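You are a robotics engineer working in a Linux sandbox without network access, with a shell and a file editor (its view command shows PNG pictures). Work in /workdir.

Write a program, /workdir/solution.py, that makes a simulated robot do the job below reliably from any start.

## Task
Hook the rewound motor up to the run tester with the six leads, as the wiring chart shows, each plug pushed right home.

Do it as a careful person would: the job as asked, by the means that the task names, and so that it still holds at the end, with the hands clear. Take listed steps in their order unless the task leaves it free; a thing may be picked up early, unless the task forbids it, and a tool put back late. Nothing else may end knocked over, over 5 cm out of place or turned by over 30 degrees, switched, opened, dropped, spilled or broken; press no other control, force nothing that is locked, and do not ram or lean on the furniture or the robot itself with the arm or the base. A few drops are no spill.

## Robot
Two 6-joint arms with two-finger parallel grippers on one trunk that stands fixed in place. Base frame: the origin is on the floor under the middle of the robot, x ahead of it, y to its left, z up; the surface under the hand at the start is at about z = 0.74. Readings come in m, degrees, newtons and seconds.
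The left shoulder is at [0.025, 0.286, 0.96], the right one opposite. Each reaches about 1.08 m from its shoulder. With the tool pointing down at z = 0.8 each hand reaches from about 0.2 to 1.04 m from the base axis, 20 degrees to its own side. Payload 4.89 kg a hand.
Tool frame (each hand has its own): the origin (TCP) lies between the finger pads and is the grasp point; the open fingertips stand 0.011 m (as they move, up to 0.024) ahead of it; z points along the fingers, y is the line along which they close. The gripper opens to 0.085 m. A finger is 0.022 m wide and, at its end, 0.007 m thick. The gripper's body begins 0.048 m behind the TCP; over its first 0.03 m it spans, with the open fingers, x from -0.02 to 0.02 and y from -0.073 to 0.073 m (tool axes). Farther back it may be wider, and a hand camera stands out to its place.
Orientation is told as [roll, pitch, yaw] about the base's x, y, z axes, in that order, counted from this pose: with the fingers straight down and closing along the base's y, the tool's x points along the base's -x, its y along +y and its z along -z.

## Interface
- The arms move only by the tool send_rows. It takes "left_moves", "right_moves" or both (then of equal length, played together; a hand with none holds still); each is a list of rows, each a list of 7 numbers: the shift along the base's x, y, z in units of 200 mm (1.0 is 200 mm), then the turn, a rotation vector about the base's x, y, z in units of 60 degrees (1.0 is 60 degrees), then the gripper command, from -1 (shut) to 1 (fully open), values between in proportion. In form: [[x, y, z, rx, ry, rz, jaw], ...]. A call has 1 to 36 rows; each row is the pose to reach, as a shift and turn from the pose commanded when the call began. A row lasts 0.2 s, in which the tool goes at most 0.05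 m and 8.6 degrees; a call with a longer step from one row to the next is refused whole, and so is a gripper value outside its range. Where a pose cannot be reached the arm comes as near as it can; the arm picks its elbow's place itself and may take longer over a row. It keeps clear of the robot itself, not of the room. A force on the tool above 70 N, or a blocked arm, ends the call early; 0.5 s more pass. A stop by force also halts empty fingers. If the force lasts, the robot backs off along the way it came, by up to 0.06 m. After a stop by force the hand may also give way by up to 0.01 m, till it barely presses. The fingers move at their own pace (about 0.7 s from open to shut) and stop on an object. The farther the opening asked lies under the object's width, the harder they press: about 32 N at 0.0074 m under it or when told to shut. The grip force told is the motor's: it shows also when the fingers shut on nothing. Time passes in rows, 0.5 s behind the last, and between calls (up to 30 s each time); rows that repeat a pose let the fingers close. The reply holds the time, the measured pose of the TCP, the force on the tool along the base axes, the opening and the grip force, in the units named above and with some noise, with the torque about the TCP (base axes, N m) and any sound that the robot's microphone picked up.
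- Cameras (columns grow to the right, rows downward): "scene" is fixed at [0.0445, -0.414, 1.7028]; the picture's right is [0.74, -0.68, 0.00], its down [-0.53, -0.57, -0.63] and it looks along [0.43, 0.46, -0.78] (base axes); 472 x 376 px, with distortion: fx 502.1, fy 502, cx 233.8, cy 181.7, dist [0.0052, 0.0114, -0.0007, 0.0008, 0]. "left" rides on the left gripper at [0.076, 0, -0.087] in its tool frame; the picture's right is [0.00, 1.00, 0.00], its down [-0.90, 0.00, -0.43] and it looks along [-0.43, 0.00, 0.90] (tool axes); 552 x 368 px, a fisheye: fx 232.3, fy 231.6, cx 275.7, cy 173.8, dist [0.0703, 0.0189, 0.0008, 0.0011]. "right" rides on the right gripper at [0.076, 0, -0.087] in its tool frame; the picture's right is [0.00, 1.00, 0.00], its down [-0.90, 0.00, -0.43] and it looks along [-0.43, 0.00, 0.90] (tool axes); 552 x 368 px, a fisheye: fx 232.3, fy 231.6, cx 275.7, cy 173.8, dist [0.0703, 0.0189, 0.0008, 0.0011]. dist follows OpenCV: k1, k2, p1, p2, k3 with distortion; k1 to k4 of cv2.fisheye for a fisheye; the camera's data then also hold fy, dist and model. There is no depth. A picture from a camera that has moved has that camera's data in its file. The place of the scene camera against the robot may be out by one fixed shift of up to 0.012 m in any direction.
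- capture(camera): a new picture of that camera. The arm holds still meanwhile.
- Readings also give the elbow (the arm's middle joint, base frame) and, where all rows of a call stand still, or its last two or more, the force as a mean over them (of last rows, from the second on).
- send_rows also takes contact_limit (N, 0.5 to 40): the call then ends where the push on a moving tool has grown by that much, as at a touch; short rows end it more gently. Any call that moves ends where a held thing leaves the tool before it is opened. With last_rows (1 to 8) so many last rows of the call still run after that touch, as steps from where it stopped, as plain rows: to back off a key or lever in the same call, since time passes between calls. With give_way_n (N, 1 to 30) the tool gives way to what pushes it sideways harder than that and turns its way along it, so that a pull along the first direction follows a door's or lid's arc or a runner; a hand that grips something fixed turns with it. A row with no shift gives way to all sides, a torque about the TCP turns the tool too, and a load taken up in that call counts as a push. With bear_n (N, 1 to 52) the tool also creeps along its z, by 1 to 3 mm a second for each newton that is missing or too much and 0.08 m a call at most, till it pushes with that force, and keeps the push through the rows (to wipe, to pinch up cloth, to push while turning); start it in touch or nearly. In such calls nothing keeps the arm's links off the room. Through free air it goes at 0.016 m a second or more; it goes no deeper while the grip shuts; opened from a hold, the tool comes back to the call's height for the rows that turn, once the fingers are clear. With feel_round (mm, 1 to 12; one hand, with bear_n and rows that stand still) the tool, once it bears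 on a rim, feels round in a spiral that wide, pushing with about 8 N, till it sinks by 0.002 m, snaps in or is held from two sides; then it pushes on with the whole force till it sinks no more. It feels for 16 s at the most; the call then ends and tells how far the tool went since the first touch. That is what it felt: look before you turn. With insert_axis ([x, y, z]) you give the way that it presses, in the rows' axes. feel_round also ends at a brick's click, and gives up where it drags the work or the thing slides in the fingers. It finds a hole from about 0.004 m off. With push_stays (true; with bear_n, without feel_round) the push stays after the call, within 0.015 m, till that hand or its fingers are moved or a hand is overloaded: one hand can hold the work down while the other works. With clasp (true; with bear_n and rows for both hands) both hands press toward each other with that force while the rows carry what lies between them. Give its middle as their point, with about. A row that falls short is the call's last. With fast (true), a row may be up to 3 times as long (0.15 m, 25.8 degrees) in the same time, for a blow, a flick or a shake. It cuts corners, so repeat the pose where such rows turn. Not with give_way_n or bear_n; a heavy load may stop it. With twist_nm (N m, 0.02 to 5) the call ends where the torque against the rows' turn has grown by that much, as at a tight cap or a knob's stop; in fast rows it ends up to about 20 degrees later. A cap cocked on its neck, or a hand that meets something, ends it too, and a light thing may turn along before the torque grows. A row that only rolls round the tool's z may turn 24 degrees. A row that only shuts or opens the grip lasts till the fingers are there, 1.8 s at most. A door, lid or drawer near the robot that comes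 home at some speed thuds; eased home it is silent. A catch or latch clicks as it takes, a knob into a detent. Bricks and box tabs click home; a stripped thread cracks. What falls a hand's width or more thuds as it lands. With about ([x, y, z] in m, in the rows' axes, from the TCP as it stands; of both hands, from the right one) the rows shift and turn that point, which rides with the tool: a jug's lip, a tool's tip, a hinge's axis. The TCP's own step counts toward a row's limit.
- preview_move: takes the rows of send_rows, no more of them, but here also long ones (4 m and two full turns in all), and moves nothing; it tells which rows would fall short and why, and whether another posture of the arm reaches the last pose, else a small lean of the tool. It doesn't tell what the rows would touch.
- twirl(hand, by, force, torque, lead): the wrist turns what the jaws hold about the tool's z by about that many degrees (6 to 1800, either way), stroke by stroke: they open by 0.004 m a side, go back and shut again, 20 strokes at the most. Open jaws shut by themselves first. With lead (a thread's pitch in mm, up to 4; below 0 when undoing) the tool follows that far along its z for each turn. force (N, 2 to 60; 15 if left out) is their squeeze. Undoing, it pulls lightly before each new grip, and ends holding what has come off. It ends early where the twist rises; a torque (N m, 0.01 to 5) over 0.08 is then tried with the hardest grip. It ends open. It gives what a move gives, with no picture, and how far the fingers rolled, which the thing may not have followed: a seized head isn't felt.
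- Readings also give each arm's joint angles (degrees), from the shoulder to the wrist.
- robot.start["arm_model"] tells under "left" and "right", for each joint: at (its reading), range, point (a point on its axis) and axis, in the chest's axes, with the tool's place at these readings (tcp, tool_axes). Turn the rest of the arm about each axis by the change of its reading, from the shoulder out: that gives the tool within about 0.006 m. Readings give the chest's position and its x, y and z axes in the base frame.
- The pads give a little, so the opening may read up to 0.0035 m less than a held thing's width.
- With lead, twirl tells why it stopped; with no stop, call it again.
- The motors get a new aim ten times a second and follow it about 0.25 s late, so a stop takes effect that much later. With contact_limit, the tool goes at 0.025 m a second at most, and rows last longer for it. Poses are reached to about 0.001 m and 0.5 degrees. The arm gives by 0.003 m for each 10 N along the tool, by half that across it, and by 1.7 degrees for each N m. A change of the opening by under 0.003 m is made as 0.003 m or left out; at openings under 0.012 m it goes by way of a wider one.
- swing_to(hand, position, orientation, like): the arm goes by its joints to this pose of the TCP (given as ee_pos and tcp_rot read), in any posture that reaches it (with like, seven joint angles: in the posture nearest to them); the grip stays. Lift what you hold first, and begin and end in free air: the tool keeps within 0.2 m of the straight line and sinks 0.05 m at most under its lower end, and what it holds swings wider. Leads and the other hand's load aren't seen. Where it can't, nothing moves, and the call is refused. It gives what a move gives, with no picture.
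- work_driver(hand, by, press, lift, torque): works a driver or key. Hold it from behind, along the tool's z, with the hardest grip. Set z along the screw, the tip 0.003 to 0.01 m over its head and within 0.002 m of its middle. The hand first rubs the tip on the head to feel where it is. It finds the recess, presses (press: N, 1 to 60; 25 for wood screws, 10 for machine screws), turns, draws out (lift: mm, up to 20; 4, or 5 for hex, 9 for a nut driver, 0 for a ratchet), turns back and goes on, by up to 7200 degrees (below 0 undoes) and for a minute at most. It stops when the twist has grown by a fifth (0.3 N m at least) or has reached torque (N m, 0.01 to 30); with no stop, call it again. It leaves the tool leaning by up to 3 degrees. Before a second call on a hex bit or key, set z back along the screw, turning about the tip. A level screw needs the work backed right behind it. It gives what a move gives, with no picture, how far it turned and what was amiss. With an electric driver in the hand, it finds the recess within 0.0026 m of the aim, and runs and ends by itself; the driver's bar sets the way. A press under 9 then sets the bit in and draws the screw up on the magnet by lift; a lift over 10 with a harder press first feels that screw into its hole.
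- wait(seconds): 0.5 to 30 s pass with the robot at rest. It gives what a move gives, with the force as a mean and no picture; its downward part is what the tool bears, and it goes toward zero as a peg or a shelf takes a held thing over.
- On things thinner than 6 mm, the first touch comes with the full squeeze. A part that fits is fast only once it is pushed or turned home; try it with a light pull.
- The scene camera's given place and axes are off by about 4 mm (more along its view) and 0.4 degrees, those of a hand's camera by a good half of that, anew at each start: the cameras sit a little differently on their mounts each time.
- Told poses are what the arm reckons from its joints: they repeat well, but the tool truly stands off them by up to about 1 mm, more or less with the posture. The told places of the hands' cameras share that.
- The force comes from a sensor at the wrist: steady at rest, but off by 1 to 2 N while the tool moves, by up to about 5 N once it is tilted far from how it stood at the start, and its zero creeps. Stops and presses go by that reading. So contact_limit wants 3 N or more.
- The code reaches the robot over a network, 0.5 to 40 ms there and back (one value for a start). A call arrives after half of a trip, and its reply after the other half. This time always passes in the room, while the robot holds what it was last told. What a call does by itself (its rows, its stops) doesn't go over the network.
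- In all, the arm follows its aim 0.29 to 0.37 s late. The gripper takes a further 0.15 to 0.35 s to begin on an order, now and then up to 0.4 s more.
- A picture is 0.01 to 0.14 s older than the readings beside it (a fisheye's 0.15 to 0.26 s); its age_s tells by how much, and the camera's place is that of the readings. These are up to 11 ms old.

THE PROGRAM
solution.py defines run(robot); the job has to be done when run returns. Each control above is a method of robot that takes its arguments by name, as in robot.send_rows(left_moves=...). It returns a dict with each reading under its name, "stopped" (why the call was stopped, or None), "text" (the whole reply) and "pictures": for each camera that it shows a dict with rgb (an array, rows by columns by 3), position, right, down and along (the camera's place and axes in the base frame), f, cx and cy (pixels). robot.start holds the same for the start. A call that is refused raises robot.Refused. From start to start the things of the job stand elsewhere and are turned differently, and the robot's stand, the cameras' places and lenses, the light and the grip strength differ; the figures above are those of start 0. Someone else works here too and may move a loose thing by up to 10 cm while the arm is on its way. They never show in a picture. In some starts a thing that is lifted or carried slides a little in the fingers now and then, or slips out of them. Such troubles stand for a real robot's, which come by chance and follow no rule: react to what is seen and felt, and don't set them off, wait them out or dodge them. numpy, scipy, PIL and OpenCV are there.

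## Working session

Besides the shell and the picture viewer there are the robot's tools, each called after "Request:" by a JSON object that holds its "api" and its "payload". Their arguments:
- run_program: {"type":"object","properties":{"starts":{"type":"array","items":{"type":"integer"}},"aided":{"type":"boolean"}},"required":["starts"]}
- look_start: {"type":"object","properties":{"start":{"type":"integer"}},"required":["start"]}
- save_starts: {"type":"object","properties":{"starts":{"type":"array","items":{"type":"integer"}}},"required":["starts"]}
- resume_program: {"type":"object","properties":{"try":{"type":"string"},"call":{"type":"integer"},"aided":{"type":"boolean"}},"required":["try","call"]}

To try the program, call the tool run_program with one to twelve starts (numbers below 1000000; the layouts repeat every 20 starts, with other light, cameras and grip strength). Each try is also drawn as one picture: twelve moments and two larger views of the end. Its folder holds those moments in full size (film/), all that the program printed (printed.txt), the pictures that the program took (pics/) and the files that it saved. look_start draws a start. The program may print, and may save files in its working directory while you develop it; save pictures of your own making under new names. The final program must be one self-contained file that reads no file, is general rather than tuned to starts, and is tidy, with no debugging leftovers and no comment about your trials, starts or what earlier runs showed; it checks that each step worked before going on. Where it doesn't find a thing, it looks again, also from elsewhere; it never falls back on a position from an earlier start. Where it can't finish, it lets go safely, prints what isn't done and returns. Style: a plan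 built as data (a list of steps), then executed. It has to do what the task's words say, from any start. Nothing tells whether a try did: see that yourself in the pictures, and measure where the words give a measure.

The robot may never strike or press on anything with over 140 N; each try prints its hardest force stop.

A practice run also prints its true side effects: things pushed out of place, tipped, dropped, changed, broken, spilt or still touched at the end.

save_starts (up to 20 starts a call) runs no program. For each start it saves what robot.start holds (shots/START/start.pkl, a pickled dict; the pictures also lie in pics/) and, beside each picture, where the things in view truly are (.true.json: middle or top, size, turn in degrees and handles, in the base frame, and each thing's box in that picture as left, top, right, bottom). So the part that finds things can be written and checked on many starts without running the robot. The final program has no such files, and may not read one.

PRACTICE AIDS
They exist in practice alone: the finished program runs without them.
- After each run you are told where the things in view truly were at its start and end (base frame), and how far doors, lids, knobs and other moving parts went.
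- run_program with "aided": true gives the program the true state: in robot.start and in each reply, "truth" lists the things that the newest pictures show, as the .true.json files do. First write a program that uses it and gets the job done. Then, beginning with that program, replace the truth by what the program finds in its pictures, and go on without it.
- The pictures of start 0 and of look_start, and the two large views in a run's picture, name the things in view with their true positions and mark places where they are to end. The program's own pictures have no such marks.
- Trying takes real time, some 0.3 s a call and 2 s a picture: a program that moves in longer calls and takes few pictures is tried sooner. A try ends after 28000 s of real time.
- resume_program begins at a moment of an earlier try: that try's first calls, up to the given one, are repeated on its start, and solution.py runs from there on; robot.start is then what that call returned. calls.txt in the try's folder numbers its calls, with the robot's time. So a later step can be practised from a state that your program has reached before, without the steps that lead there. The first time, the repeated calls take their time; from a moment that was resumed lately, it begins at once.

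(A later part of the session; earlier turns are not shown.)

```bash
cd /workdir; cat dev/hooks.py; cat dev/sum.py dev/lg.py dev/ins.py; ls runs; ls runs/017*; nproc; free -g
```

```text
# ---- dev hooks
import time, pickle, sys
_T0=time.time();_LOG=open('log.txt','w');_N=[0,0,0.]
def log(*a):
    _LOG.write(f'[{time.time()-_T0:5.0f}s c{_N[0]} t={_N[2]}] '+' '.join(str(x) for x in a)+'\n');_LOG.flush()
np.set_printoptions(precision=4,suppress=True,linewidth=200)
class Spy:
    def __init__(s,r): s.r=r;s.start=r.start;s.Refused=r.Refused;s.last=r.start
    def __getattr__(s,n):
        f=getattr(s.r,n)
        def g(**k):
            r=f(**k);_N[0]+=1
            if 't' in r:_N[2]=r['t'];s.last=r
            if n=='capture':
                c=k['camera'];p=dict(r['pictures'][c]);log('cap',c)
                p.pop('rgb');pickle.dump(dict(pic=p,last={a:b for a,b in s.last.items() if a!='pictures'},state=_STATE()),open(f'c_{_N[0]:03d}_{c}.pkl','wb'))
            else:
                hs=[h for h in('left','right') if h+'_moves' in k]
                x=' '.join(f"{h[0].upper()}{len(k[h+'_moves'])} p={r[h+'_ee_pos']} r={r[h+'_tcp_rot']} F={r[h+'_ft_force']} o={r[h+'_opening']}" for h in hs if h+'_ee_pos' in r)
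                ex=[l[:160] for l in r['text'].split('\n') if not l.startswith(('left_','right_','chest','t:','left joints','right joints'))]
                log(' ',n[:4],x,{a:b for a,b in k.items() if 'moves' not in a and a!='insert_axis'} or '',ex or '')
            return r
        return g
_CELL=[None]
def _STATE():
    c=_CELL[0]
    if c is None:return None
    return dict(mounts={s:h.mount for s,h in c.hands.items()},devices={n:d.pose for n,d in c.devices.items()},plugged=list(c.plugged),holds={s:(h.hold.tilt,h.hold.back,h.hold.tip) for s,h in c.hands.items() if h.hold},loose={k:[tuple(p) for p in v] for k,v in getattr(c,'loose',{}).items()})
_ci=Cell.__init__
def _init(s,robot,*a,**k): _ci(s,robot,*a,**k);_CELL[0]=s
Cell.__init__=_init
# compact summary of a run's log: sum.py run [extra pattern]; only steps with events are listed
import sys,re,glob
pat=re.compile('=====|SETBACK|^TOW|^BRING'+('|'+sys.argv[2] if len(sys.argv)>2 else ''))
for f in sorted(glob.glob(f'/workdir/runs/{sys.argv[1]}*/log.txt')):
    steps=[]
    for l in open(f):
        m=re.match(r'\[ *\d+s c(\d+) t=([\d.]+)\] +(.*)',l)
        if m and pat.search(m[3]):
            x=re.sub(r'np\.float\d+\(([^)]*)\)',r'\1',m[3]);x=re.sub(r'(\d\.\d{3})\d+',r'\1',x).replace('array','').replace('plug_','').replace("'",'').replace('first white','w1').replace('second white','w2')
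            if '=====' in x:
                n=x[6:]
                if not steps or steps[-1][0]!=n:steps.append([n,m[1],[]])
            else:
                x=re.sub(r'SETBACK \(.*?\) ','',x).replace('there is no clear way for the','NCW').replace('the ','').replace('BRING OUT','B').strip()
                if 'CRASH' in x:x=x[:60]+' ... '+x[-260:]
                e=steps[-1][2]
                if e and e[-1][1]==x:e[-1][2]+=1
                else:e.append([m[1],x,1])
    print('##',f.split('/')[3])
    for n,c,e in steps:
        if e and not(n=='tester w2' and [x[1] for x in e]==['B']) and 'other end' not in e[0][1]:print(' ',c,n+':',' | '.join(f"{a} {b}"+(f' x{k}' if k>1 else '') for a,b,k in e))
# compact log view: lg.py run from to
import sys,re
a,b=int(sys.argv[2]),int(sys.argv[3]);prev=None
for l in open(f'/workdir/runs/{sys.argv[1]}/log.txt'):
    m=re.match(r'\[ *\d+s c(\d+) t=([\d.]+)\] +(.*)',l)
    if not m or not a<=int(m[1])<=b:continue
    x=m[3]
    x=re.sub(r'np\.float\d+\(([^)]*)\)',r'\1',x);x=re.sub(r'; the commanded pose[^"\']*','',x)
    x=x.replace('the force on the tool changed by as much as was asked','LIMIT').replace('stopped in row','row').replace('contact_limit','cl').replace('array','').replace(', ',' ').replace('send ','')
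    x=re.sub(r'(\d\.\d{4})\d+',r'\1',x);x=re.sub(r' \((left|right) hand\)','',x)
    if x!=prev:print(m[1],x[:230])
    prev=x
# insertion statistics: ins.py run
import sys,re,glob,numpy as np
for f in sorted(glob.glob(f'/workdir/runs/{sys.argv[1]}*/log.txt')):
    print('##',f.split('/')[3]);cur=None;L=[]
    for l in open(f):
        m=re.match(r'\[ *\d+s c(\d+) t=([\d.]+)\] +(.*)',l)
        if not m:continue
        x=m[3];t=float(m[2])
        if '=====' in x:name=' '.join(x.split()[1:])[5:];rc=''
        if x.startswith('grasp'):g=re.search(r'tilt (\d+) spin (\S+) skew (\S+)',x).groups()
        if x.startswith('recheck'):rc=re.sub(r"[\[\]',]|recheck \w+",'',re.sub(r'(\.\d)\d+',r'\1',x));rc=re.sub(' +',' ',rc)
        if 'feel_round' in x:
            w=re.search(r'first touch: \[(.*?)\]',x);cur=dict(c=m[1],n=name,g=g,dt=t-tp,w=(np.array(eval(w[1]))*1000).round(1) if w else None,ok='sank' in x,tips=[],rc=rc,snap=None,o=[]);L.append(cur)
        if cur and x.startswith('tip'):
            v=[float(a) for a in re.findall(r'-?\d+\.?\d*',x)];cur['tips'].append(v)
        if cur and 'heard: snap' in x and cur['snap'] is None:cur['snap']=len(cur['tips'])
        tp=t
    for c in L:
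        T=np.array(c['tips']) if c['tips'] else None;ax=0 if 'tester' in c['n'] else 2
        print(c['c'],c['n'][:14].ljust(14),'t%s s%s k%s'%c['g'],'feel %2.0fs'%c['dt'],'ok' if c['ok'] else 'NO',T[0,:3] if T is not None else c['w'],
              '' if T is None else 'Fmax %.0f end %.1f'%(T[:,3].max(),abs(T[-1,ax])),'' if c['snap'] is not None else 'NOSNAP','|',c['rc'] if len(sys.argv)>2 else '')
002_start0
003_start0
004_start0
005_start0
006_start0
006_start1
006_start10
006_start11
006_start2
006_start3
006_start4
006_start5
006_start6
006_start7
006_start8
006_start9
007_start12
007_start13
007_start14
007_start15
008_start1
008_start3
008_start4
008_start7
009_start1
010_start1
011_start1
012_start7
013_start4
014_start1
014_start14
014_start4
014_start7
015_start20
015_start22
015_start29
015_start33
016_start0
017_start24
017_start30
017_start34
017_start37
017_start39
017_start40
017_start49
017_start53
runs/017_start24:
c_002_left.pkl
c_003_right.pkl
c_005_left.pkl
c_006_right.pkl
c_010_left.pkl
c_012_left.pkl
c_014_left.pkl
c_016_left.pkl
c_018_left.pkl
c_022_right.pkl
c_024_right.pkl
c_026_right.pkl
c_029_right.pkl
c_035_right.pkl
c_054_scene.pkl
c_056_right.pkl
c_062_right.pkl
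c_064_right.pkl
c_078_right.pkl
c_083_left.pkl
c_086_right.pkl
c_092_right.pkl
c_106_right.pkl
c_114_right.pkl
c_116_right.pkl
c_122_right.pkl
c_132_scene.pkl
c_134_right.pkl
c_140_right.pkl
c_142_right.pkl
c_161_right.pkl
c_166_left.pkl
c_169_right.pkl
c_175_right.pkl
c_189_right.pkl
c_208_right.pkl
c_210_right.pkl
c_216_right.pkl
c_230_scene.pkl
c_232_right.pkl
c_238_right.pkl
c_240_right.pkl
c_253_right.pkl
c_258_left.pkl
c_261_right.pkl
c_267_right.pkl
c_281_right.pkl
c_303_right.pkl
c_305_right.pkl
c_307_right.pkl
c_316_right.pkl
c_328_right.pkl
c_334_right.pkl
c_345_scene.pkl
c_347_right.pkl
c_353_right.pkl
c_355_right.pkl
c_373_right.pkl
c_375_scene.pkl
c_385_right.pkl
c_391_right.pkl
c_401_scene.pkl
c_403_right.pkl
c_409_right.pkl
c_411_right.pkl
c_429_right.pkl
c_434_left.pkl
c_437_right.pkl
c_443_right.pkl
c_457_right.pkl
c_475_right.pkl
c_477_right.pkl
c_483_right.pkl
c_499_scene.pkl
c_501_right.pkl
c_507_right.pkl
c_509_right.pkl
c_522_right.pkl
c_527_left.pkl
c_530_right.pkl
c_533_right.pkl
c_536_right.pkl
c_542_right.pkl
c_557_right.pkl
c_565_right.pkl
c_568_left.pkl
c_574_left.pkl
c_589_right.pkl
c_595_right.pkl
c_606_scene.pkl
c_608_right.pkl
c_614_right.pkl
c_616_right.pkl
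c_624_right.pkl
c_629_left.pkl
c_631_left.pkl
c_633_left.pkl
c_636_right.pkl
c_642_right.pkl
c_655_right.pkl
c_673_right.pkl
c_675_scene.pkl
calls.txt
film
film.png
log.txt
pics
printed.txt
solution.py

runs/017_start30:
c_002_left.pkl
c_003_right.pkl
c_005_left.pkl
c_006_right.pkl
c_008_left.pkl
c_009_right.pkl
c_013_left.pkl
c_015_left.pkl
c_017_left.pkl
c_019_left.pkl
c_021_left.pkl
c_025_right.pkl
c_027_right.pkl
c_029_right.pkl
c_032_right.pkl
c_038_right.pkl
c_055_scene.pkl
c_057_right.pkl
c_063_right.pkl
c_065_right.pkl
c_088_right.pkl
c_090_scene.pkl
c_094_scene.pkl
c_095_scene.pkl
c_096_scene.pkl
c_097_scene.pkl
c_098_scene.pkl
c_099_scene.pkl
c_100_scene.pkl
c_101_scene.pkl
c_102_scene.pkl
c_103_scene.pkl
c_104_scene.pkl
c_105_scene.pkl
c_106_scene.pkl
c_107_scene.pkl
c_108_scene.pkl
c_109_scene.pkl
c_110_scene.pkl
c_111_scene.pkl
c_112_scene.pkl
c_113_scene.pkl
c_114_scene.pkl
c_115_scene.pkl
c_116_scene.pkl
c_117_scene.pkl
c_118_scene.pkl
c_119_scene.pkl
c_120_scene.pkl
c_121_scene.pkl
c_122_scene.pkl
c_123_scene.pkl
c_124_scene.pkl
c_125_scene.pkl
c_126_scene.pkl
c_127_scene.pkl
c_128_scene.pkl
c_129_scene.pkl
c_130_scene.pkl
c_131_scene.pkl
c_132_scene.pkl
c_133_scene.pkl
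c_134_scene.pkl
c_135_scene.pkl
c_139_left.pkl
c_145_left.pkl
c_158_right.pkl
c_164_right.pkl
c_175_scene.pkl
c_177_right.pkl
c_183_right.pkl
c_185_right.pkl
c_199_right.pkl
c_204_left.pkl
c_207_right.pkl
c_209_right.pkl
c_215_right.pkl
c_229_right.pkl
c_236_right.pkl
c_238_scene.pkl
c_247_left.pkl
c_250_right.pkl
c_256_right.pkl
c_270_right.pkl
c_291_right.pkl
c_293_right.pkl
c_299_right.pkl
c_316_scene.pkl
c_318_right.pkl
c_324_right.pkl
c_326_right.pkl
c_334_right.pkl
c_339_left.pkl
c_342_right.pkl
c_348_right.pkl
c_362_right.pkl
c_379_right.pkl
c_382_left.pkl
c_388_left.pkl
c_404_right.pkl
c_410_right.pkl
c_421_scene.pkl
c_423_right.pkl
c_429_right.pkl
c_431_right.pkl
c_447_right.pkl
c_452_left.pkl
c_455_right.pkl
c_461_right.pkl
c_477_right.pkl
c_486_right.pkl
c_488_scene.pkl
calls.txt
film
film.png
log.txt
pics
printed.txt
solution.py

runs/017_start34:
c_002_left.pkl
c_003_right.pkl
c_005_left.pkl
c_006_right.pkl
c_009_left.pkl
c_011_left.pkl
c_013_left.pkl
c_015_left.pkl
c_018_right.pkl
c_020_right.pkl
c_022_right.pkl
c_024_right.pkl
c_026_right.pkl
c_032_right.pkl
c_050_scene.pkl
c_052_right.pkl
c_058_right.pkl
c_060_right.pkl
c_076_right.pkl
c_081_left.pkl
c_084_right.pkl
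c_090_right.pkl
c_104_right.pkl
c_120_right.pkl
c_122_right.pkl
c_128_right.pkl
c_139_scene.pkl
c_141_right.pkl
c_147_right.pkl
c_149_right.pkl
c_156_right.pkl
c_161_left.pkl
c_164_right.pkl
c_170_right.pkl
c_184_right.pkl
c_191_right.pkl
c_193_right.pkl
c_199_right.pkl
c_210_scene.pkl
c_212_right.pkl
c_218_right.pkl
c_220_right.pkl
c_236_right.pkl
c_241_left.pkl
c_244_right.pkl
c_250_right.pkl
c_264_right.pkl
c_272_right.pkl
c_274_right.pkl
c_280_right.pkl
c_290_scene.pkl
c_292_right.pkl
c_298_right.pkl
c_300_right.pkl
c_314_right.pkl
c_319_left.pkl
c_322_right.pkl
c_328_right.pkl
c_342_right.pkl
c_350_right.pkl
c_352_right.pkl
c_358_right.pkl
c_377_scene.pkl
c_379_right.pkl
c_385_right.pkl
c_387_right.pkl
c_409_right.pkl
c_414_left.pkl
c_417_right.pkl
c_423_right.pkl
c_436_right.pkl
c_454_right.pkl
c_456_right.pkl
c_462_right.pkl
c_473_scene.pkl
c_475_right.pkl
c_481_right.pkl
c_483_right.pkl
c_500_right.pkl
c_502_scene.pkl
c_513_right.pkl
c_516_left.pkl
c_522_left.pkl
c_525_scene.pkl
c_528_scene.pkl
c_529_scene.pkl
c_530_scene.pkl
c_531_scene.pkl
c_532_scene.pkl
c_533_scene.pkl
c_534_scene.pkl
c_535_scene.pkl
c_536_scene.pkl
c_537_scene.pkl
c_538_scene.pkl
c_539_scene.pkl
c_540_scene.pkl
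c_541_scene.pkl
c_542_scene.pkl
calls.txt
film
film.png
log.txt
pics
printed.txt
solution.py

runs/017_start37:
c_002_left.pkl
c_003_right.pkl
c_005_left.pkl
c_006_right.pkl
c_010_left.pkl
c_012_left.pkl
c_014_left.pkl
c_016_left.pkl
c_018_left.pkl
c_022_right.pkl
c_024_right.pkl
c_026_right.pkl
c_028_right.pkl
c_030_right.pkl
c_032_right.pkl
c_034_right.pkl
c_037_left.pkl
c_040_right.pkl
c_043_left.pkl
c_045_left.pkl
c_048_right.pkl
c_050_right.pkl
c_052_right.pkl
c_058_right.pkl
c_068_scene.pkl
c_076_right.pkl
c_082_right.pkl
c_091_scene.pkl
c_093_right.pkl
c_099_right.pkl
c_1005_right.pkl
c_1010_left.pkl
c_1013_right.pkl
c_1019_right.pkl
c_101_right.pkl
c_1033_right.pkl
c_1055_right.pkl
c_1057_scene.pkl
c_114_right.pkl
c_118_left.pkl
c_121_right.pkl
c_124_left.pkl
c_131_left.pkl
c_155_right.pkl
c_161_right.pkl
c_175_right.pkl
c_183_right.pkl
c_185_right.pkl
c_191_right.pkl
c_203_scene.pkl
c_205_right.pkl
c_211_right.pkl
c_213_right.pkl
c_221_right.pkl
c_225_left.pkl
c_228_right.pkl
c_234_right.pkl
c_248_right.pkl
c_267_right.pkl
c_269_scene.pkl
c_274_left.pkl
c_276_left.pkl
c_281_right.pkl
c_286_left.pkl
c_291_right.pkl
c_296_left.pkl
c_298_left.pkl
c_303_right.pkl
c_307_right.pkl
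c_309_right.pkl
c_312_right.pkl
c_318_right.pkl
c_327_right.pkl
c_329_right.pkl
c_331_right.pkl
c_333_right.pkl
c_335_right.pkl
c_337_right.pkl
c_339_right.pkl
c_342_left.pkl
c_344_left.pkl
c_346_left.pkl
c_349_right.pkl
c_358_scene.pkl
c_361_left.pkl
c_365_right.pkl
c_367_right.pkl
c_369_right.pkl
c_371_right.pkl
c_375_right.pkl
c_380_left.pkl
c_385_right.pkl
c_390_left.pkl
c_392_left.pkl
c_396_right.pkl
c_402_right.pkl
c_412_left.pkl
c_415_right.pkl
c_416_scene.pkl
c_419_left.pkl
c_422_right.pkl
c_424_right.pkl
c_426_right.pkl
c_428_right.pkl
c_431_left.pkl
c_434_right.pkl
c_435_scene.pkl
c_438_left.pkl
c_442_right.pkl
c_444_right.pkl
c_446_right.pkl
c_448_right.pkl
c_453_left.pkl
c_458_right.pkl
c_460_right.pkl
c_465_left.pkl
c_467_left.pkl
c_468_scene.pkl
c_471_left.pkl
c_474_right.pkl
c_476_right.pkl
c_478_right.pkl
c_480_right.pkl
c_483_left.pkl
c_486_right.pkl
c_487_scene.pkl
c_490_left.pkl
c_494_right.pkl
c_496_right.pkl
c_498_right.pkl
c_500_right.pkl
c_505_left.pkl
c_510_right.pkl
c_512_right.pkl
c_517_left.pkl
c_519_left.pkl
c_520_scene.pkl
c_524_right.pkl
c_530_right.pkl
c_541_scene.pkl
c_543_right.pkl
c_549_right.pkl
c_551_right.pkl
c_565_right.pkl
c_569_left.pkl
c_572_right.pkl
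c_578_right.pkl
c_593_right.pkl
c_598_right.pkl
c_600_right.pkl
c_602_right.pkl
c_610_scene.pkl
c_612_right.pkl
c_618_right.pkl
c_630_scene.pkl
c_639_right.pkl
c_642_left.pkl
c_645_right.pkl
c_651_right.pkl
c_664_scene.pkl
c_673_right.pkl
c_676_left.pkl
c_679_right.pkl
c_685_right.pkl
c_697_scene.pkl
c_706_right.pkl
c_709_left.pkl
c_712_right.pkl
c_720_scene.pkl
c_722_right.pkl
c_724_right.pkl
c_726_right.pkl
c_732_right.pkl
c_742_scene.pkl
c_750_right.pkl
c_752_right.pkl
c_754_right.pkl
c_760_right.pkl
c_773_right.pkl
c_779_right.pkl
c_788_scene.pkl
c_790_right.pkl
c_796_right.pkl
c_798_right.pkl
c_811_right.pkl
c_815_left.pkl
c_818_right.pkl
c_824_right.pkl
c_838_right.pkl
c_856_right.pkl
c_858_right.pkl
c_864_right.pkl
c_881_scene.pkl
c_883_right.pkl
c_889_right.pkl
c_891_right.pkl
c_900_right.pkl
c_904_left.pkl
c_907_right.pkl
c_909_right.pkl
c_915_right.pkl
c_929_right.pkl
c_939_right.pkl
c_942_left.pkl
c_948_left.pkl
c_963_right.pkl
c_969_right.pkl
c_980_scene.pkl
c_982_right.pkl
c_988_right.pkl
c_990_right.pkl
calls.txt
film
film.png
log.txt
pics
printed.txt
solution.py

runs/017_start39:
c_002_left.pkl
c_003_right.pkl
c_005_left.pkl
c_006_right.pkl
c_008_left.pkl
c_009_right.pkl
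c_013_left.pkl
c_015_left.pkl
c_017_left.pkl
c_019_left.pkl
c_021_left.pkl
c_025_right.pkl
c_027_right.pkl
c_029_right.pkl
c_031_right.pkl
c_033_right.pkl
c_035_right.pkl
c_041_right.pkl
c_057_scene.pkl
c_059_right.pkl
c_065_right.pkl
c_067_right.pkl
c_087_right.pkl
c_092_left.pkl
c_095_right.pkl
c_101_right.pkl
c_115_right.pkl
c_131_right.pkl
c_133_right.pkl
c_139_right.pkl
c_149_scene.pkl
c_151_right.pkl
c_157_right.pkl
c_159_right.pkl
c_173_right.pkl
c_177_left.pkl
c_180_right.pkl
c_182_right.pkl
c_188_right.pkl
c_201_right.pkl
c_217_right.pkl
c_219_right.pkl
c_225_right.pkl
c_237_scene.pkl
c_239_right.pkl
c_245_right.pkl
c_247_right.pkl
c_256_right.pkl
c_260_left.pkl
c_263_right.pkl
c_266_right.pkl
c_269_right.pkl
c_275_right.pkl
c_289_right.pkl
c_305_right.pkl
c_307_right.pkl
c_313_right.pkl
c_324_scene.pkl
c_326_right.pkl
c_332_right.pkl
c_334_right.pkl
c_348_right.pkl
c_352_left.pkl
c_355_right.pkl
c_358_right.pkl
c_361_right.pkl
c_367_right.pkl
c_380_right.pkl
c_397_right.pkl
c_400_left.pkl
c_406_left.pkl
c_426_right.pkl
c_432_right.pkl
c_444_scene.pkl
c_446_right.pkl
c_452_right.pkl
c_454_right.pkl
c_468_right.pkl
c_472_left.pkl
c_475_right.pkl
c_481_right.pkl
c_495_right.pkl
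c_515_right.pkl
c_518_left.pkl
c_524_left.pkl
c_539_right.pkl
c_545_right.pkl
c_556_scene.pkl
c_558_right.pkl
c_564_right.pkl
c_566_right.pkl
c_580_right.pkl
c_585_left.pkl
c_588_right.pkl
c_594_right.pkl
c_608_right.pkl
c_624_right.pkl
c_626_scene.pkl
calls.txt
film
film.png
log.txt
pics
printed.txt
solution.py

runs/017_start40:
c_002_left.pkl
c_003_right.pkl
c_005_left.pkl
c_006_right.pkl
c_009_left.pkl
c_011_left.pkl
c_013_left.pkl
c_015_left.pkl
c_017_left.pkl
c_021_right.pkl
c_023_right.pkl
c_025_right.pkl
c_027_right.pkl
c_029_right.pkl
c_035_right.pkl
c_052_scene.pkl
c_054_right.pkl
c_060_right.pkl
c_062_right.pkl
c_078_right.pkl
c_083_left.pkl
c_086_right.pkl
c_092_right.pkl
c_106_right.pkl
c_122_right.pkl
c_124_right.pkl
c_133_scene.pkl
c_135_right.pkl
c_137_right.pkl
c_139_right.pkl
c_141_right.pkl
c_143_right.pkl
c_145_right.pkl
c_147_right.pkl
c_148_scene.pkl
c_150_right.pkl
c_152_right.pkl
c_161_right.pkl
c_173_right.pkl
c_179_right.pkl
c_190_scene.pkl
c_192_right.pkl
c_198_right.pkl
c_200_right.pkl
c_215_right.pkl
c_220_left.pkl
c_223_right.pkl
c_229_right.pkl
c_243_right.pkl
c_259_right.pkl
c_261_right.pkl
c_267_right.pkl
c_280_scene.pkl
c_282_right.pkl
c_288_right.pkl
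c_290_right.pkl
c_305_right.pkl
c_310_left.pkl
c_313_right.pkl
c_319_right.pkl
c_333_right.pkl
c_350_right.pkl
c_352_right.pkl
c_358_right.pkl
c_369_scene.pkl
c_371_right.pkl
c_377_right.pkl
c_379_right.pkl
c_381_right.pkl
c_383_scene.pkl
c_393_right.pkl
c_399_right.pkl
c_409_scene.pkl
c_411_right.pkl
c_417_right.pkl
c_419_right.pkl
c_432_right.pkl
c_437_left.pkl
c_440_right.pkl
c_442_right.pkl
c_448_right.pkl
c_462_right.pkl
c_477_right.pkl
c_479_right.pkl
c_485_right.pkl
c_495_scene.pkl
c_497_right.pkl
c_499_scene.pkl
c_507_scene.pkl
c_509_scene.pkl
c_511_scene.pkl
c_512_scene.pkl
c_513_scene.pkl
c_514_scene.pkl
c_515_scene.pkl
c_516_scene.pkl
c_517_scene.pkl
c_518_scene.pkl
c_519_scene.pkl
c_520_scene.pkl
c_521_scene.pkl
c_523_scene.pkl
c_525_scene.pkl
c_527_scene.pkl
c_529_scene.pkl
c_530_scene.pkl
c_531_scene.pkl
c_532_scene.pkl
c_533_scene.pkl
c_534_scene.pkl
c_535_scene.pkl
c_536_scene.pkl
c_537_scene.pkl
c_538_scene.pkl
c_539_scene.pkl
c_541_scene.pkl
c_543_scene.pkl
c_544_scene.pkl
calls.txt
film
film.png
log.txt
pics
printed.txt
solution.py

runs/017_start49:
c_002_left.pkl
c_003_right.pkl
c_005_left.pkl
c_006_right.pkl
c_010_left.pkl
c_012_left.pkl
c_014_left.pkl
c_016_left.pkl
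c_018_left.pkl
c_022_right.pkl
c_024_right.pkl
c_026_right.pkl
c_028_right.pkl
c_030_right.pkl
c_032_right.pkl
c_038_right.pkl
c_055_scene.pkl
c_057_right.pkl
c_063_right.pkl
c_065_right.pkl
c_073_right.pkl
c_078_left.pkl
c_081_right.pkl
c_087_right.pkl
c_101_right.pkl
c_110_right.pkl
c_112_right.pkl
c_118_right.pkl
c_128_scene.pkl
c_130_right.pkl
c_136_right.pkl
c_138_right.pkl
c_153_right.pkl
c_158_left.pkl
c_161_right.pkl
c_167_right.pkl
c_181_right.pkl
c_197_right.pkl
c_199_right.pkl
c_205_right.pkl
c_218_scene.pkl
c_220_right.pkl
c_226_right.pkl
c_228_right.pkl
c_237_right.pkl
c_242_left.pkl
c_245_right.pkl
c_251_right.pkl
c_265_right.pkl
c_282_right.pkl
c_284_right.pkl
c_286_right.pkl
c_288_right.pkl
c_291_left.pkl
c_298_right.pkl
c_307_scene.pkl
c_315_right.pkl
c_317_right.pkl
c_320_right.pkl
c_322_right.pkl
c_324_right.pkl
c_330_right.pkl
c_342_scene.pkl
c_351_right.pkl
c_354_right.pkl
c_356_right.pkl
c_362_right.pkl
c_378_scene.pkl
c_380_right.pkl
c_386_right.pkl
c_388_right.pkl
c_404_right.pkl
c_409_left.pkl
c_412_right.pkl
c_418_right.pkl
c_432_right.pkl
c_450_right.pkl
c_453_left.pkl
c_462_scene.pkl
c_464_left.pkl
c_473_scene.pkl
c_475_left.pkl
c_478_right.pkl
c_484_right.pkl
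c_495_scene.pkl
c_503_right.pkl
c_505_right.pkl
c_511_right.pkl
c_520_scene.pkl
c_522_right.pkl
c_528_right.pkl
c_530_right.pkl
c_546_right.pkl
c_551_left.pkl
c_554_right.pkl
c_560_right.pkl
c_573_right.pkl
c_589_right.pkl
c_592_left.pkl
c_598_left.pkl
c_614_right.pkl
c_620_right.pkl
c_632_scene.pkl
c_634_right.pkl
c_640_right.pkl
c_642_right.pkl
c_656_right.pkl
c_661_left.pkl
c_664_right.pkl
c_670_right.pkl
c_684_right.pkl
c_699_right.pkl
c_701_scene.pkl
calls.txt
film
film.png
log.txt
pics
printed.txt
solution.py

runs/017_start53:
c_002_left.pkl
c_003_right.pkl
c_005_left.pkl
c_006_right.pkl
c_010_left.pkl
c_012_left.pkl
c_014_left.pkl
c_016_left.pkl
c_018_left.pkl
c_022_right.pkl
c_024_right.pkl
c_026_right.pkl
c_028_right.pkl
c_030_right.pkl
c_032_right.pkl
c_038_right.pkl
c_056_scene.pkl
c_058_right.pkl
c_064_right.pkl
c_066_right.pkl
c_082_right.pkl
c_086_left.pkl
c_089_right.pkl
c_095_right.pkl
c_109_right.pkl
c_126_right.pkl
c_128_right.pkl
c_134_right.pkl
c_145_scene.pkl
c_147_right.pkl
c_153_right.pkl
c_155_right.pkl
c_164_right.pkl
c_169_left.pkl
c_172_right.pkl
c_178_right.pkl
c_192_right.pkl
c_201_right.pkl
c_203_right.pkl
c_209_right.pkl
c_222_scene.pkl
c_224_right.pkl
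c_230_right.pkl
c_232_right.pkl
c_245_right.pkl
c_250_left.pkl
c_253_right.pkl
c_259_right.pkl
c_273_right.pkl
c_291_right.pkl
c_293_right.pkl
c_299_right.pkl
c_310_scene.pkl
c_312_right.pkl
c_318_right.pkl
c_320_right.pkl
c_334_right.pkl
c_339_left.pkl
c_342_right.pkl
c_345_right.pkl
c_348_right.pkl
c_354_right.pkl
c_368_right.pkl
c_377_right.pkl
c_380_left.pkl
c_386_left.pkl
c_405_right.pkl
c_411_right.pkl
c_424_scene.pkl
c_426_right.pkl
c_432_right.pkl
c_434_right.pkl
c_447_right.pkl
c_451_left.pkl
c_454_right.pkl
c_457_right.pkl
c_460_right.pkl
c_466_right.pkl
c_480_right.pkl
c_495_right.pkl
c_498_left.pkl
c_504_left.pkl
c_520_right.pkl
c_526_right.pkl
c_537_scene.pkl
c_539_right.pkl
c_545_right.pkl
c_547_right.pkl
c_561_right.pkl
c_566_left.pkl
c_569_right.pkl
c_575_right.pkl
c_588_right.pkl
c_610_right.pkl
c_612_scene.pkl
calls.txt
film
film.png
log.txt
pics
printed.txt
solution.py
2
               total        used        free      shared  buff/cache   available
Mem:               3           0           3           0           0           3
Swap:              0           0           0
```

```bash
cd /workdir; python dev/sum.py 017 | cut -c1-420
```

```text
## 017_start24
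  303 tester green: 305 B | 374 plug did not go home
## 017_start30
  29 tester red: 89 plug did not go home | 93 NCW left hand | 94 B | 94 NCW left hand | 95 B | 95 NCW left hand | 96 B | 96 TOW | 96 no part of lead can be taken | 97 B | 97 TOW | 97 no part of lead can be taken | 98 B | 98 TOW | 98 no part of lead can be taken
  106 tester yellow: 106 NCW left hand x2 | 108 B | 108 NCW left hand | 109 B | 109 NCW left hand | 110 B | 110 NCW left hand | 111 B | 111 TOW | 111 NCW left hand | 112 B | 112 TOW | 112 NCW left hand
  120 tester blue: 120 NCW left hand x2 | 122 B | 122 NCW left hand | 123 B | 123 NCW left hand | 124 B | 124 TOW | 124 NCW left hand | 125 B | 125 TOW | 125 NCW left hand | 126 B | 126 TOW | 126 NCW left hand
  134 tester green: 134 NCW left hand | 135 B
  200 motor green: 237 plug did not go home
## 017_start34
  454 tester w2: 501 plug did not go home | 513 B | 524 lead slipped out of fingers | 527 NCW left hand x5
  539 withdraw: 539 NCW left hand x2
## 017_start37
  28 tester red: 48 B | 48 TOW
  115 motor red: 121 B
  222 motor yellow: 268 plug did not go home | 309 B | 309 TOW | 346 B | 346 TOW | 357 fingers did not get lead | 392 B | 392 TOW | 409 B | 412 TOW | 415 no part of lead can be taken | 428 B | 431 TOW | 434 no part of lead can be taken | 467 B | 467 TOW | 467 no part of lead can be taken | 480 B | 483 TOW | 486 no part of lead can be taken | 519 B | 519 TOW | 519 no part of lead can be taken
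  598 tester green: 600 B | 600 TOW | 609 fingers did not get lead | 610 B | 610 TOW | 639 B | 642 TOW | 673 B | 676 TOW | 706 B | 709 TOW | 719 fingers did not get lead | 722 B | 724 TOW | 752 B
## 017_start39
  397 tester w1: 397 B
## 017_start40
  122 tester yellow: 132 fingers did not get lead | 147 no plug of lead can be taken | 150 B
  350 tester green: 382 plug did not go home
  477 tester w1: 498 right hand did not arrive x2 | 507 B | 508 right hand did not arrive | 509 B | 510 right hand did not arrive | 511 B | 511 TOW | 511 no part of lead can be taken | 512 B | 512 TOW | 512 no part of lead can be taken | 513 B | 513 TOW | 513 no part of lead can be taken
  521 tester w2: 521 B | 522 right hand did not arrive | 523 B | 524 right hand did not arrive | 525 B | 526 right hand did not arrive | 527 B | 528 right hand did not arrive | 529 B | 529 TOW | 529 no part of lead can be taken | 530 B | 530 TOW | 530 no part of lead can be taken | 531 B | 531 TOW | 531 no part of lead can be taken
  539 withdraw: 540 right hand did not arrive x2
## 017_start49
  282 tester green: 282 B | 284 TOW | 320 B | 322 TOW
  450 tester w1: 450 B | 461 fingers did not get lead | 462 B | 472 fingers did not get lead | 473 B | 475 TOW
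## 017_start53
  377 tester w1: 377 B
```

```bash
cd /workdir; python dev/ins.py 017 | cut -c1-120
```

```text
## 017_start24
65 tester red     t45 s10 k-20 feel  6s ok [ 8.9 -0.6  1.6] Fmax 17 end 13.8  | 
107 motor red      t55 s15 k-10 feel  4s ok [  0.6  -0.8 -10.2] Fmax 11 end 13.8  | 
143 tester yellow  t21 s10 k40 feel  6s ok [ 9.9 -1.3  1.6] Fmax 34 end 17.1  | 
190 motor yellow   t55 s15 k-10 feel  5s ok [ 0.5 -1.  -8.7] Fmax 25 end 15.8  | 
241 tester blue    t45 s10 k0 feel  5s ok [13.2 -1.  -0.6] Fmax 15 end 16.9  | 
282 motor blue     t55 s15 k-20 feel  4s ok [ 0.2 -0.1 -7. ] Fmax 35 end 18.7  | 
356 tester green   t45 s10 k0 feel 14s ok [ 8.2  0.3 -0.2] Fmax 47 end 12.2 NOSNAP | 
412 tester green   t55 s10 k0 feel  6s ok [ 9.9 -0.3  0.3] Fmax 36 end 21.8  | 
458 motor green    t55 s0 k0 feel  4s ok [ 0.4 -0.8 -8.6] Fmax 18 end 14.8  | 
510 tester first w t45 s10 k0 feel  7s ok [14.8 -1.   1.4] Fmax 16 end 18.9  | 
558 motor first wh t55 s0 k10 feel  4s ok [  0.2  -0.8 -10.4] Fmax 11 end 13.4  | 
617 tester second  t45 s10 k10 feel  7s ok [14.4 -1.1  1.1] Fmax 12 end 18.5  | 
656 motor second w t55 s0 k-10 feel  7s ok [ 0.7 -1.5 -9.9] Fmax 19 end 15.7  | 
## 017_start30
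66 tester red     t45 s10 k0 feel  8s ok [ 7.4  0.8 -1.3] Fmax 41 end 31.4 NOSNAP | 
186 tester green   t45 s10 k0 feel  6s ok [11.9 -0.   1.4] Fmax 17 end 17.0  | 
230 motor green    t55 s0 k-10 feel 10s ok [-0.5 -0.8 -4.9] Fmax 15 end 4.9 NOSNAP | 
271 motor green    t55 s0 k0 feel 16s ok [ 1.3  0.2 -6.9] Fmax 24 end 17.8  | 
327 tester first w t45 s10 k0 feel  6s ok [14.  -0.5 -1.2] Fmax 12 end 17.7  | 
363 motor first wh t55 s15 k-30 feel  4s ok [ 0.8 -0.  -6.1] Fmax 19 end 12.8  | 
432 tester second  t45 s10 k0 feel  6s ok [ 8.8 -1.3  1.4] Fmax 20 end 18.5  | 
478 motor second w t55 s15 k10 feel  4s ok [ 0.7 -0.2 -9.8] Fmax 11 end 13.8  | 
## 017_start34
61 tester red     t45 s10 k-10 feel  4s ok [ 7.8  1.7 -1.1] Fmax 30 end 17.6  | 
105 motor red      t55 s15 k-10 feel 10s ok [ -0.4   0.1 -10.1] Fmax 16 end 16.0  | 
150 tester yellow  t45 s0 k0 feel 16s ok [12.5  1.8  0.2] Fmax 11 end 15.0  | 
185 motor yellow   t55 s15 k-20 feel 12s ok [ -0.4   0.6 -12.4] Fmax 10 end 14.2  | 
221 tester blue    t45 s-10 k0 feel  5s ok [ 6.2  1.6 -0.9] Fmax 25 end 14.6  | 
265 motor blue     t55 s15 k-20 feel  4s ok [-0.2  1.1 -9.2] Fmax 12 end 13.0  | 
301 tester green   t35 s0 k30 feel  6s ok [8.3 1.6 2.2] Fmax 18 end 14.3  | 
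343 motor green    t55 s0 k-10 feel 10s ok [ -1.    0.4 -12.3] Fmax 11 end 15.7  | 
388 tester first w t21 s-30 k10 feel  5s ok [10.3  0.5 -0.4] Fmax 32 end 19.6  | 
437 motor first wh t55 s0 k-20 feel  4s ok [-0.4  0.9 -8.6] Fmax 27 end 13.5  | 
484 tester second  t21 s60 k-10 feel  6s ok [8.6 2.  1.2] Fmax 15 end 9.1 NOSNAP | 
## 017_start37
102 tester red     t45 s20 k0 feel  6s ok [12.6 -0.4 -1.6] Fmax 14 end 16.8  | 
176 motor red      t55 s15 k0 feel 10s ok [  0.1  -1.2 -11.8] Fmax 10 end 14.9  | 
214 tester yellow  t45 s10 k0 feel  4s ok [11.5 -0.5 -0.8] Fmax 13 end 14.9  | 
249 motor yellow   t55 s15 k-10 feel 14s ok [ -5.6  -4.4 -15.1] Fmax 15 end 17.2 NOSNAP | 
552 tester blue    t45 s10 k0 feel  4s ok [11.1 -0.5 -1. ] Fmax 20 end 16.5  | 
594 motor blue     t55 s15 k-10 feel 16s ok [  1.7   0.3 -14. ] Fmax 0 end 14.0  | 
799 tester green   t45 s10 k0 feel  5s ok [11.5 -0.6 -1. ] Fmax 14 end 16.2  | 
839 motor green    t55 s0 k-10 feel  4s ok [  0.1  -0.6 -10.2] Fmax 20 end 16.6  | 
892 tester first w t45 s10 k0 feel  5s ok [13.4 -0.4 -0.5] Fmax 13 end 17.4  | 
930 motor first wh t55 s15 k-20 feel  9s ok [  0.6  -1.3 -10.7] Fmax 13 end 14.4  | 
991 tester second  t45 s0 k0 feel  5s ok [10.3 -0.8 -1.8] Fmax 23 end 16.9  | 
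1034 motor second w t55 s0 k-20 feel  4s ok [ 0.3 -0.5 -6.3] Fmax 43 end 17.4  | 
## 017_start39
68 tester red     t28 s10 k0 feel  6s ok [ 6.9  1.8 -0.7] Fmax 39 end 23.1  | 
116 motor red      t55 s15 k10 feel  4s ok [  0.7   0.1 -10. ] Fmax 17 end 14.7  | 
160 tester yellow  t45 s10 k0 feel  6s ok [11.9  1.4 -0.2] Fmax 14 end 16.3  | 
202 motor yellow   t55 s15 k-10 feel  5s ok [ 1.6 -0.1 -9.9] Fmax 16 end 15.6  | 
248 tester blue    t45 s10 k0 feel  6s ok [9.8 1.  1.4] Fmax 13 end 14.5  | 
290 motor blue     t55 s15 k0 feel  8s ok [ -0.5  -0.1 -11.9] Fmax 18 end 17.1  | 
335 tester green   t45 s10 k0 feel  6s ok [10.8  1.3 -1.8] Fmax 17 end 17.1  | 
381 motor green    t55 s0 k-20 feel  3s ok [ 0.6  0.4 -8.7] Fmax 16 end 14.2  | 
455 tester first w t45 s10 k10 feel  5s ok [11.6  1.6 -1. ] Fmax 17 end 16.0  | 
496 motor first wh t55 s0 k20 feel  7s ok [-0.9  0.8 -8.9] Fmax 29 end 17.4  | 
567 tester second  t45 s0 k0 feel  6s ok [11.7  1.1  1. ] Fmax 18 end 17.3  | 
609 motor second w t55 s0 k0 feel  4s ok [  0.6   1.  -12. ] Fmax 15 end 17.1  | 
## 017_start40
63 tester red     t45 s10 k0 feel  5s ok [ 5.9  0.8 -2.2] Fmax 16 end 17.3  | 
107 motor red      t55 s15 k-20 feel  3s ok [-0.1 -0.  -9.5] Fmax 17 end 14.5  | 
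201 tester yellow  t45 s10 k0 feel  6s ok [9.5 0.5 0.8] Fmax 17 end 17.2  | 
244 motor yellow   t55 s15 k-10 feel  4s ok [  0.1  -0.4 -11.7] Fmax 18 end 17.2  | 
291 tester blue    t45 s10 k0 feel  5s ok [11.5  0.7 -1.4] Fmax 27 end 16.9  | 
334 motor blue     t55 s15 k-20 feel  8s ok [ -0.5  -0.9 -10. ] Fmax 18 end 15.1  | 
380 tester green   t45 s10 k0 feel 18s NO [ 4.5 -3.2 -2.8]  NOSNAP | 
420 tester green   t55 s10 k-20 feel  5s ok [11.4  0.6 -1.7] Fmax 15 end 15.4  | 
463 motor green    t55 s0 k0 feel  4s ok [ -0.8   0.  -13.5] Fmax 14 end 18.0  | 
## 017_start49
66 tester red     t45 s10 k30 feel  6s ok [12.3 -1.2 -0.3] Fmax 10 end 16.5  | 
102 motor red      t55 s15 k-10 feel  4s ok [ 0.4 -1.2 -9.4] Fmax 12 end 14.2  | 
139 tester yellow  t45 s10 k0 feel  6s ok [ 8.6 -1.2 -0.9] Fmax 24 end 15.9  | 
182 motor yellow   t55 s15 k-20 feel  4s ok [ 1.1 -0.8 -6.7] Fmax 17 end 13.1  | 
229 tester blue    t45 s10 k0 feel  5s ok [13.  -1.1 -0.6] Fmax 14 end 17.2  | 
266 motor blue     t55 s15 k-20 feel  5s ok [ 0.8 -1.2 -7.4] Fmax 24 end 13.7  | 
389 tester green   t45 s10 k0 feel  6s ok [ 8.4 -1.5  0.9] Fmax 24 end 17.8  | 
433 motor green    t55 s0 k-20 feel  4s ok [ 0.3 -0.3 -6.4] Fmax 21 end 12.2  | 
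531 tester first w t45 s0 k0 feel  5s ok [ 8.6 -1.8 -0.5] Fmax 32 end 15.6  | 
574 motor first wh t55 s0 k0 feel  4s ok [  0.5  -0.4 -10.2] Fmax 14 end 15.4  | 
643 tester second  t45 s-10 k0 feel  5s ok [11.4 -2.1  0.1] Fmax 19 end 17.3  | 
685 motor second w t55 s0 k-20 feel  4s ok [ 0.3 -0.4 -7.5] Fmax 14 end 11.2  | 
## 017_start53
67 tester red     t45 s30 k-20 feel  4s ok [ 5.5  1.1 -0.1] Fmax 19 end 13.8  | 
110 motor red      t55 s15 k0 feel  4s ok [  0.2  -0.  -10. ] Fmax 22 end 16.2  | 
156 tester yellow  t45 s10 k0 feel  4s ok [10.2  0.4 -0.5] Fmax 13 end 14.1  | 
193 motor yellow   t55 s15 k-20 feel 10s ok [ -1.5  -1.2 -10.3] Fmax 13 end 14.4  | 
233 tester blue    t45 s10 k0 feel  6s ok [ 9.5  0.3 -0.3] Fmax 16 end 13.1  | 
274 motor blue     t55 s15 k-20 feel  3s ok [ 0.8 -0.6 -8.5] Fmax 25 end 15.2  | 
321 tester green   t45 s10 k0 feel  6s ok [ 9.8  0.3 -1.1] Fmax 19 end 16.2  | 
369 motor green    t55 s0 k-10 feel 10s ok [ -0.9  -0.8 -11.8] Fmax 13 end 15.8  | 
435 tester first w t45 s10 k0 feel  6s ok [ 9.5  0.5 -0.7] Fmax 16 end 14.8  | 
481 motor first wh t55 s0 k-10 feel  6s ok [  0.7  -0.4 -12.2] Fmax 14 end 17.0  | 
548 tester second  t45 s0 k0 feel  6s ok [10.6  0.1 -0.4] Fmax 21 end 15.0  | 
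589 motor second w t55 s0 k-10 feel  4s ok [ 0.3  0.1 -9.8] Fmax 48 end 16.0  | 
```

```bash
cd /workdir; python dev/lg.py 017_start24 353 376 | cut -c1-260; echo; python dev/lg.py 017_start30 63 93 | cut -c1-260
```

```text
353 cap right
353 recheck ['PE' 'T1' 'T2'] 3 [0.2923 0.2382 0.0713]
354 R5 p=[0.5528 -0.053 0.8097] r=[-14.2 44.0 164.6] F=[-1.7 -1.8 0.6] o=0.012  
355 cap right
356 R2 p=[0.566 -0.0525 0.8104] r=[-11.5 43.5 166.3] F=[-1.9 -0.2 0.8] o=0.0116 {'bear_n': 10 'feel_round': 5} ['the right tool went since the first touch: [0.0084 0.001 0.0009]' 'row 2: it sank and bears again or is held from two sid
356 tip [ 8.2  0.3 -0.2] 0.4
357 R1 p=[0.566 -0.0525 0.8105] r=[-11.4 43.3 166.5] F=[-9.7 -0.6 1.7] o=0.0116  
357 tip [ 8.1  0.4 -0.3] 8.1
358 R1 p=[0.5662 -0.0526 0.8105] r=[-11.2 42.8 166.7] F=[-19.0 0.3 2.5] o=0.0116  
358 tip [ 8.2  0.3 -0.7] 17.4
359 R1 p=[0.5663 -0.0526 0.8106] r=[-11.1 42.8 166.8] F=[-4.0 -1.5 1.1] o=0.0116  
360 R1 p=[0.5663 -0.0523 0.8108] r=[-11.1 42.9 166.7] F=[-1.3 -0.9 -0.1] o=0.0177  
361 R4 p=[0.5402 -0.0485 0.8005] r=[-11.1 42.9 166.7] F=[-0.9 -0.4 0.1] o=0.0177  
362 R1 p=[0.5402 -0.049 0.8001] r=[-11.1 43.0 166.7] F=[-2.2 -1.6 0.9] o=0.0061  
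362 tip [ 7.8 -0.3 -0.4] 0.5
363 R1 p=[0.5403 -0.0486 0.8] r=[-11.0 42.8 166.8] F=[-11.2 -1.6 2.4] o=0.0061  
363 tip [ 7.9  0.2 -0.8] 9.5
364 R1 p=[0.5404 -0.0484 0.8001] r=[-10.8 42.5 167.0] F=[-21.4 -2.0 3.1] o=0.0061  
364 tip [ 7.9  0.4 -1.1] 19.6
365 R1 p=[0.5406 -0.0482 0.8003] r=[-10.7 42.2 167.2] F=[-30.8 -1.5 4.0] o=0.0061  
365 tip [ 8.   0.8 -1.3] 29.0
366 R1 p=[0.5407 -0.0481 0.8004] r=[-10.7 41.9 167.4] F=[-38.4 0.6 4.7] o=0.0061  
366 tip [ 8.   1.2 -1.5] 36.8
367 R1 p=[0.5447 -0.0488 0.8004] r=[-10.7 41.9 167.3] F=[-39.8 -0.7 4.3] o=0.0061  
367 tip [12.1  0.7 -1.5] 38.0
368 R1 p=[0.5449 -0.0488 0.8006] r=[-10.6 41.6 167.4] F=[-48.4 -1.0 4.4] o=0.0061  
368 tip [12.2  0.8 -1.7] 46.6
369 R1 p=[0.5449 -0.0489 0.8008] r=[-10.6 41.7 167.2] F=[-4.8 -3.2 2.0] o=0.0061  
370 R1 p=[0.5456 -0.0485 0.8003] r=[-10.6 41.7 167.2] F=[-1.1 -0.9 0.6] o=0.0181  
371 R4 p=[0.5712 -0.0525 0.8102] r=[-10.6 41.7 167.2] F=[-1.3 -0.8 0.3] o=0.0181  
372 R1 p=[0.5705 -0.0529 0.811] r=[-10.5 41.8 167.7] F=[-1.2 -2.6 0.0] o=0.012  
373 cap right
374 R5 p=[0.5413 -0.0492 0.8099] r=[-10.6 41.8 167.7] F=[-0.9 -1.3 0.2] o=0.012  
374 SETBACK ('green',) the plug did not go home 
375 cap scene
376 L5 p=[0.6726 -0.052 0.9216] r=[0.0 0.0 -29.8] F=[-0.2 -0.3 -0.8] o=0.0  

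63 cap right
63 recheck ['L1' 'L2' 'L3' 'PE' 'T1' 'T2'] 6 [ 0.6019 -0.126  -0.0579]
64 R5 p=[0.6832 -0.0093 0.8095] r=[-14.0 44.0 172.0] F=[-0.1 -2.8 1.3] o=0.0119  
65 cap right
66 R2 p=[0.695 -0.0069 0.8102] r=[-12.1 42.2 172.5] F=[-1.2 -1.4 1.3] o=0.0119 {'bear_n': 10 'feel_round': 5} ['the right tool went since the first touch: [0.0075 0.0019 0.0011]' 'row 2: it sank and bears again or is held from two si
66 tip [ 7.4  0.8 -1.3] 1.1
67 R1 p=[0.6951 -0.0069 0.8102] r=[-11.8 41.9 172.7] F=[-10.8 -3.6 2.7] o=0.0119  
67 tip [ 7.3  0.8 -1.6] 10.7
68 R1 p=[0.6953 -0.0069 0.8102] r=[-11.7 41.6 172.8] F=[-16.3 -4.8 3.9] o=0.0119  
68 tip [ 7.4  0.8 -1.8] 16.3
69 R1 p=[0.6953 -0.0069 0.8102] r=[-11.6 41.6 172.8] F=[-1.9 -3.5 2.1] o=0.0119  
70 R1 p=[0.6954 -0.0073 0.81] r=[-11.6 41.7 172.8] F=[0.3 -2.2 1.2] o=0.0175  
71 R4 p=[0.6694 -0.0053 0.8001] r=[-11.6 41.7 172.8] F=[0.7 -2.0 1.7] o=0.0175  
72 R1 p=[0.6692 -0.0058 0.8001] r=[-11.6 41.8 172.8] F=[-0.1 -2.4 2.3] o=0.0059  
72 tip [ 7.5  0.5 -1.8] -0.0
73 R1 p=[0.6693 -0.0057 0.8001] r=[-11.5 41.6 172.9] F=[-9.7 -4.0 3.0] o=0.0059  
73 tip [ 7.5  0.7 -2.1] 9.6
74 R1 p=[0.6694 -0.0056 0.8003] r=[-11.2 41.2 173.0] F=[-20.4 -6.7 4.3] o=0.0059  
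74 tip [ 7.5  0.6 -2.4] 20.4
75 R1 p=[0.6707 -0.0051 0.8005] r=[-11.3 41.0 173.2] F=[-25.8 -5.3 4.4] o=0.0059  
75 tip [ 8.8  1.4 -2.4] 25.8
76 R1 p=[0.673 -0.0039 0.8006] r=[-11.3 40.9 173.2] F=[-29.6 -4.8 4.5] o=0.0059  
76 tip [11.1  2.6 -2.4] 29.5
77 R1 p=[0.6777 -0.0043 0.8026] r=[-11.4 41.1 173.2] F=[-28.3 -4.9 7.3] o=0.0059  
77 tip [15.9  2.1 -0.2] 28.3
78 R1 p=[0.6781 -0.0043 0.8028] r=[-11.3 40.9 173.3] F=[-37.3 -6.2 8.4] o=0.0059  
78 tip [16.2  2.1 -0.2] 37.3
79 R1 p=[0.6807 -0.0032 0.8028] r=[-11.3 40.9 173.3] F=[-37.4 -4.2 8.6] o=0.0059  
79 tip [18.8  3.1 -0.2] 37.3
80 R1 p=[0.6845 -0.0024 0.8035] r=[-11.6 40.9 173.2] F=[-37.1 -3.9 10.7] o=0.0059  
80 tip [22.7  4.   0.5] 37.0
81 R1 p=[0.6872 -0.0024 0.8047] r=[-11.6 40.9 173.2] F=[-40.4 -2.7 12.3] o=0.0059  
81 tip [25.4  3.9  1.7] 40.3
82 R1 p=[0.6895 -0.0022 0.8054] r=[-11.7 41.0 173.1] F=[-40.4 -2.9 14.1] o=0.0065  
82 tip [27.7  4.   2.5] 40.3
83 R1 p=[0.6932 -0.0012 0.806] r=[-11.9 40.9 173.0] F=[-41.6 0.4 14.8] o=0.0065  
83 tip [31.4  4.9  3. ] 41.4
84 R1 p=[0.6929 -0.0012 0.8065] r=[-12.1 41.0 172.7] F=[-2.1 -0.9 2.7] o=0.0059  
85 R1 p=[0.6932 -0.0008 0.8055] r=[-11.5 40.9 173.2] F=[0.4 -2.2 1.4] o=0.0181  
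86 R4 p=[0.7197 -0.0022 0.815] r=[-11.5 40.9 173.2] F=[0.0 -2.1 0.7] o=0.0181  
87 R1 p=[0.7199 -0.0026 0.8155] r=[-11.5 41.1 173.1] F=[2.5 -3.0 2.4] o=0.0111  
88 cap right
89 R6 p=[0.7015 -0.0031 0.8168] r=[-11.7 41.3 173.0] F=[0.1 -1.8 3.2] o=0.0  ['row 4: the held thing left the tool']
89 SETBACK ('red',) the plug did not go home 
90 cap scene
91 L4 p=[0.8023 -0.0466 0.9186] r=[0.0 0.0 -59.9] F=[0.3 1.1 0.4] o=0.0  
92 R1 p=[0.7011 -0.0029 0.8172] r=[-11.7 41.3 173.0] F=[0.9 -2.5 1.2] o=0.0208  
93 R5 p=[0.7011 -0.0031 0.8769] r=[-11.7 41.3 173.0] F=[0.8 -2.1 0.5] o=0.0208  
93 ===== plug_tester red
93 far cost right 0.21
93 SETBACK ('red',) there is no clear way for the left hand 
```

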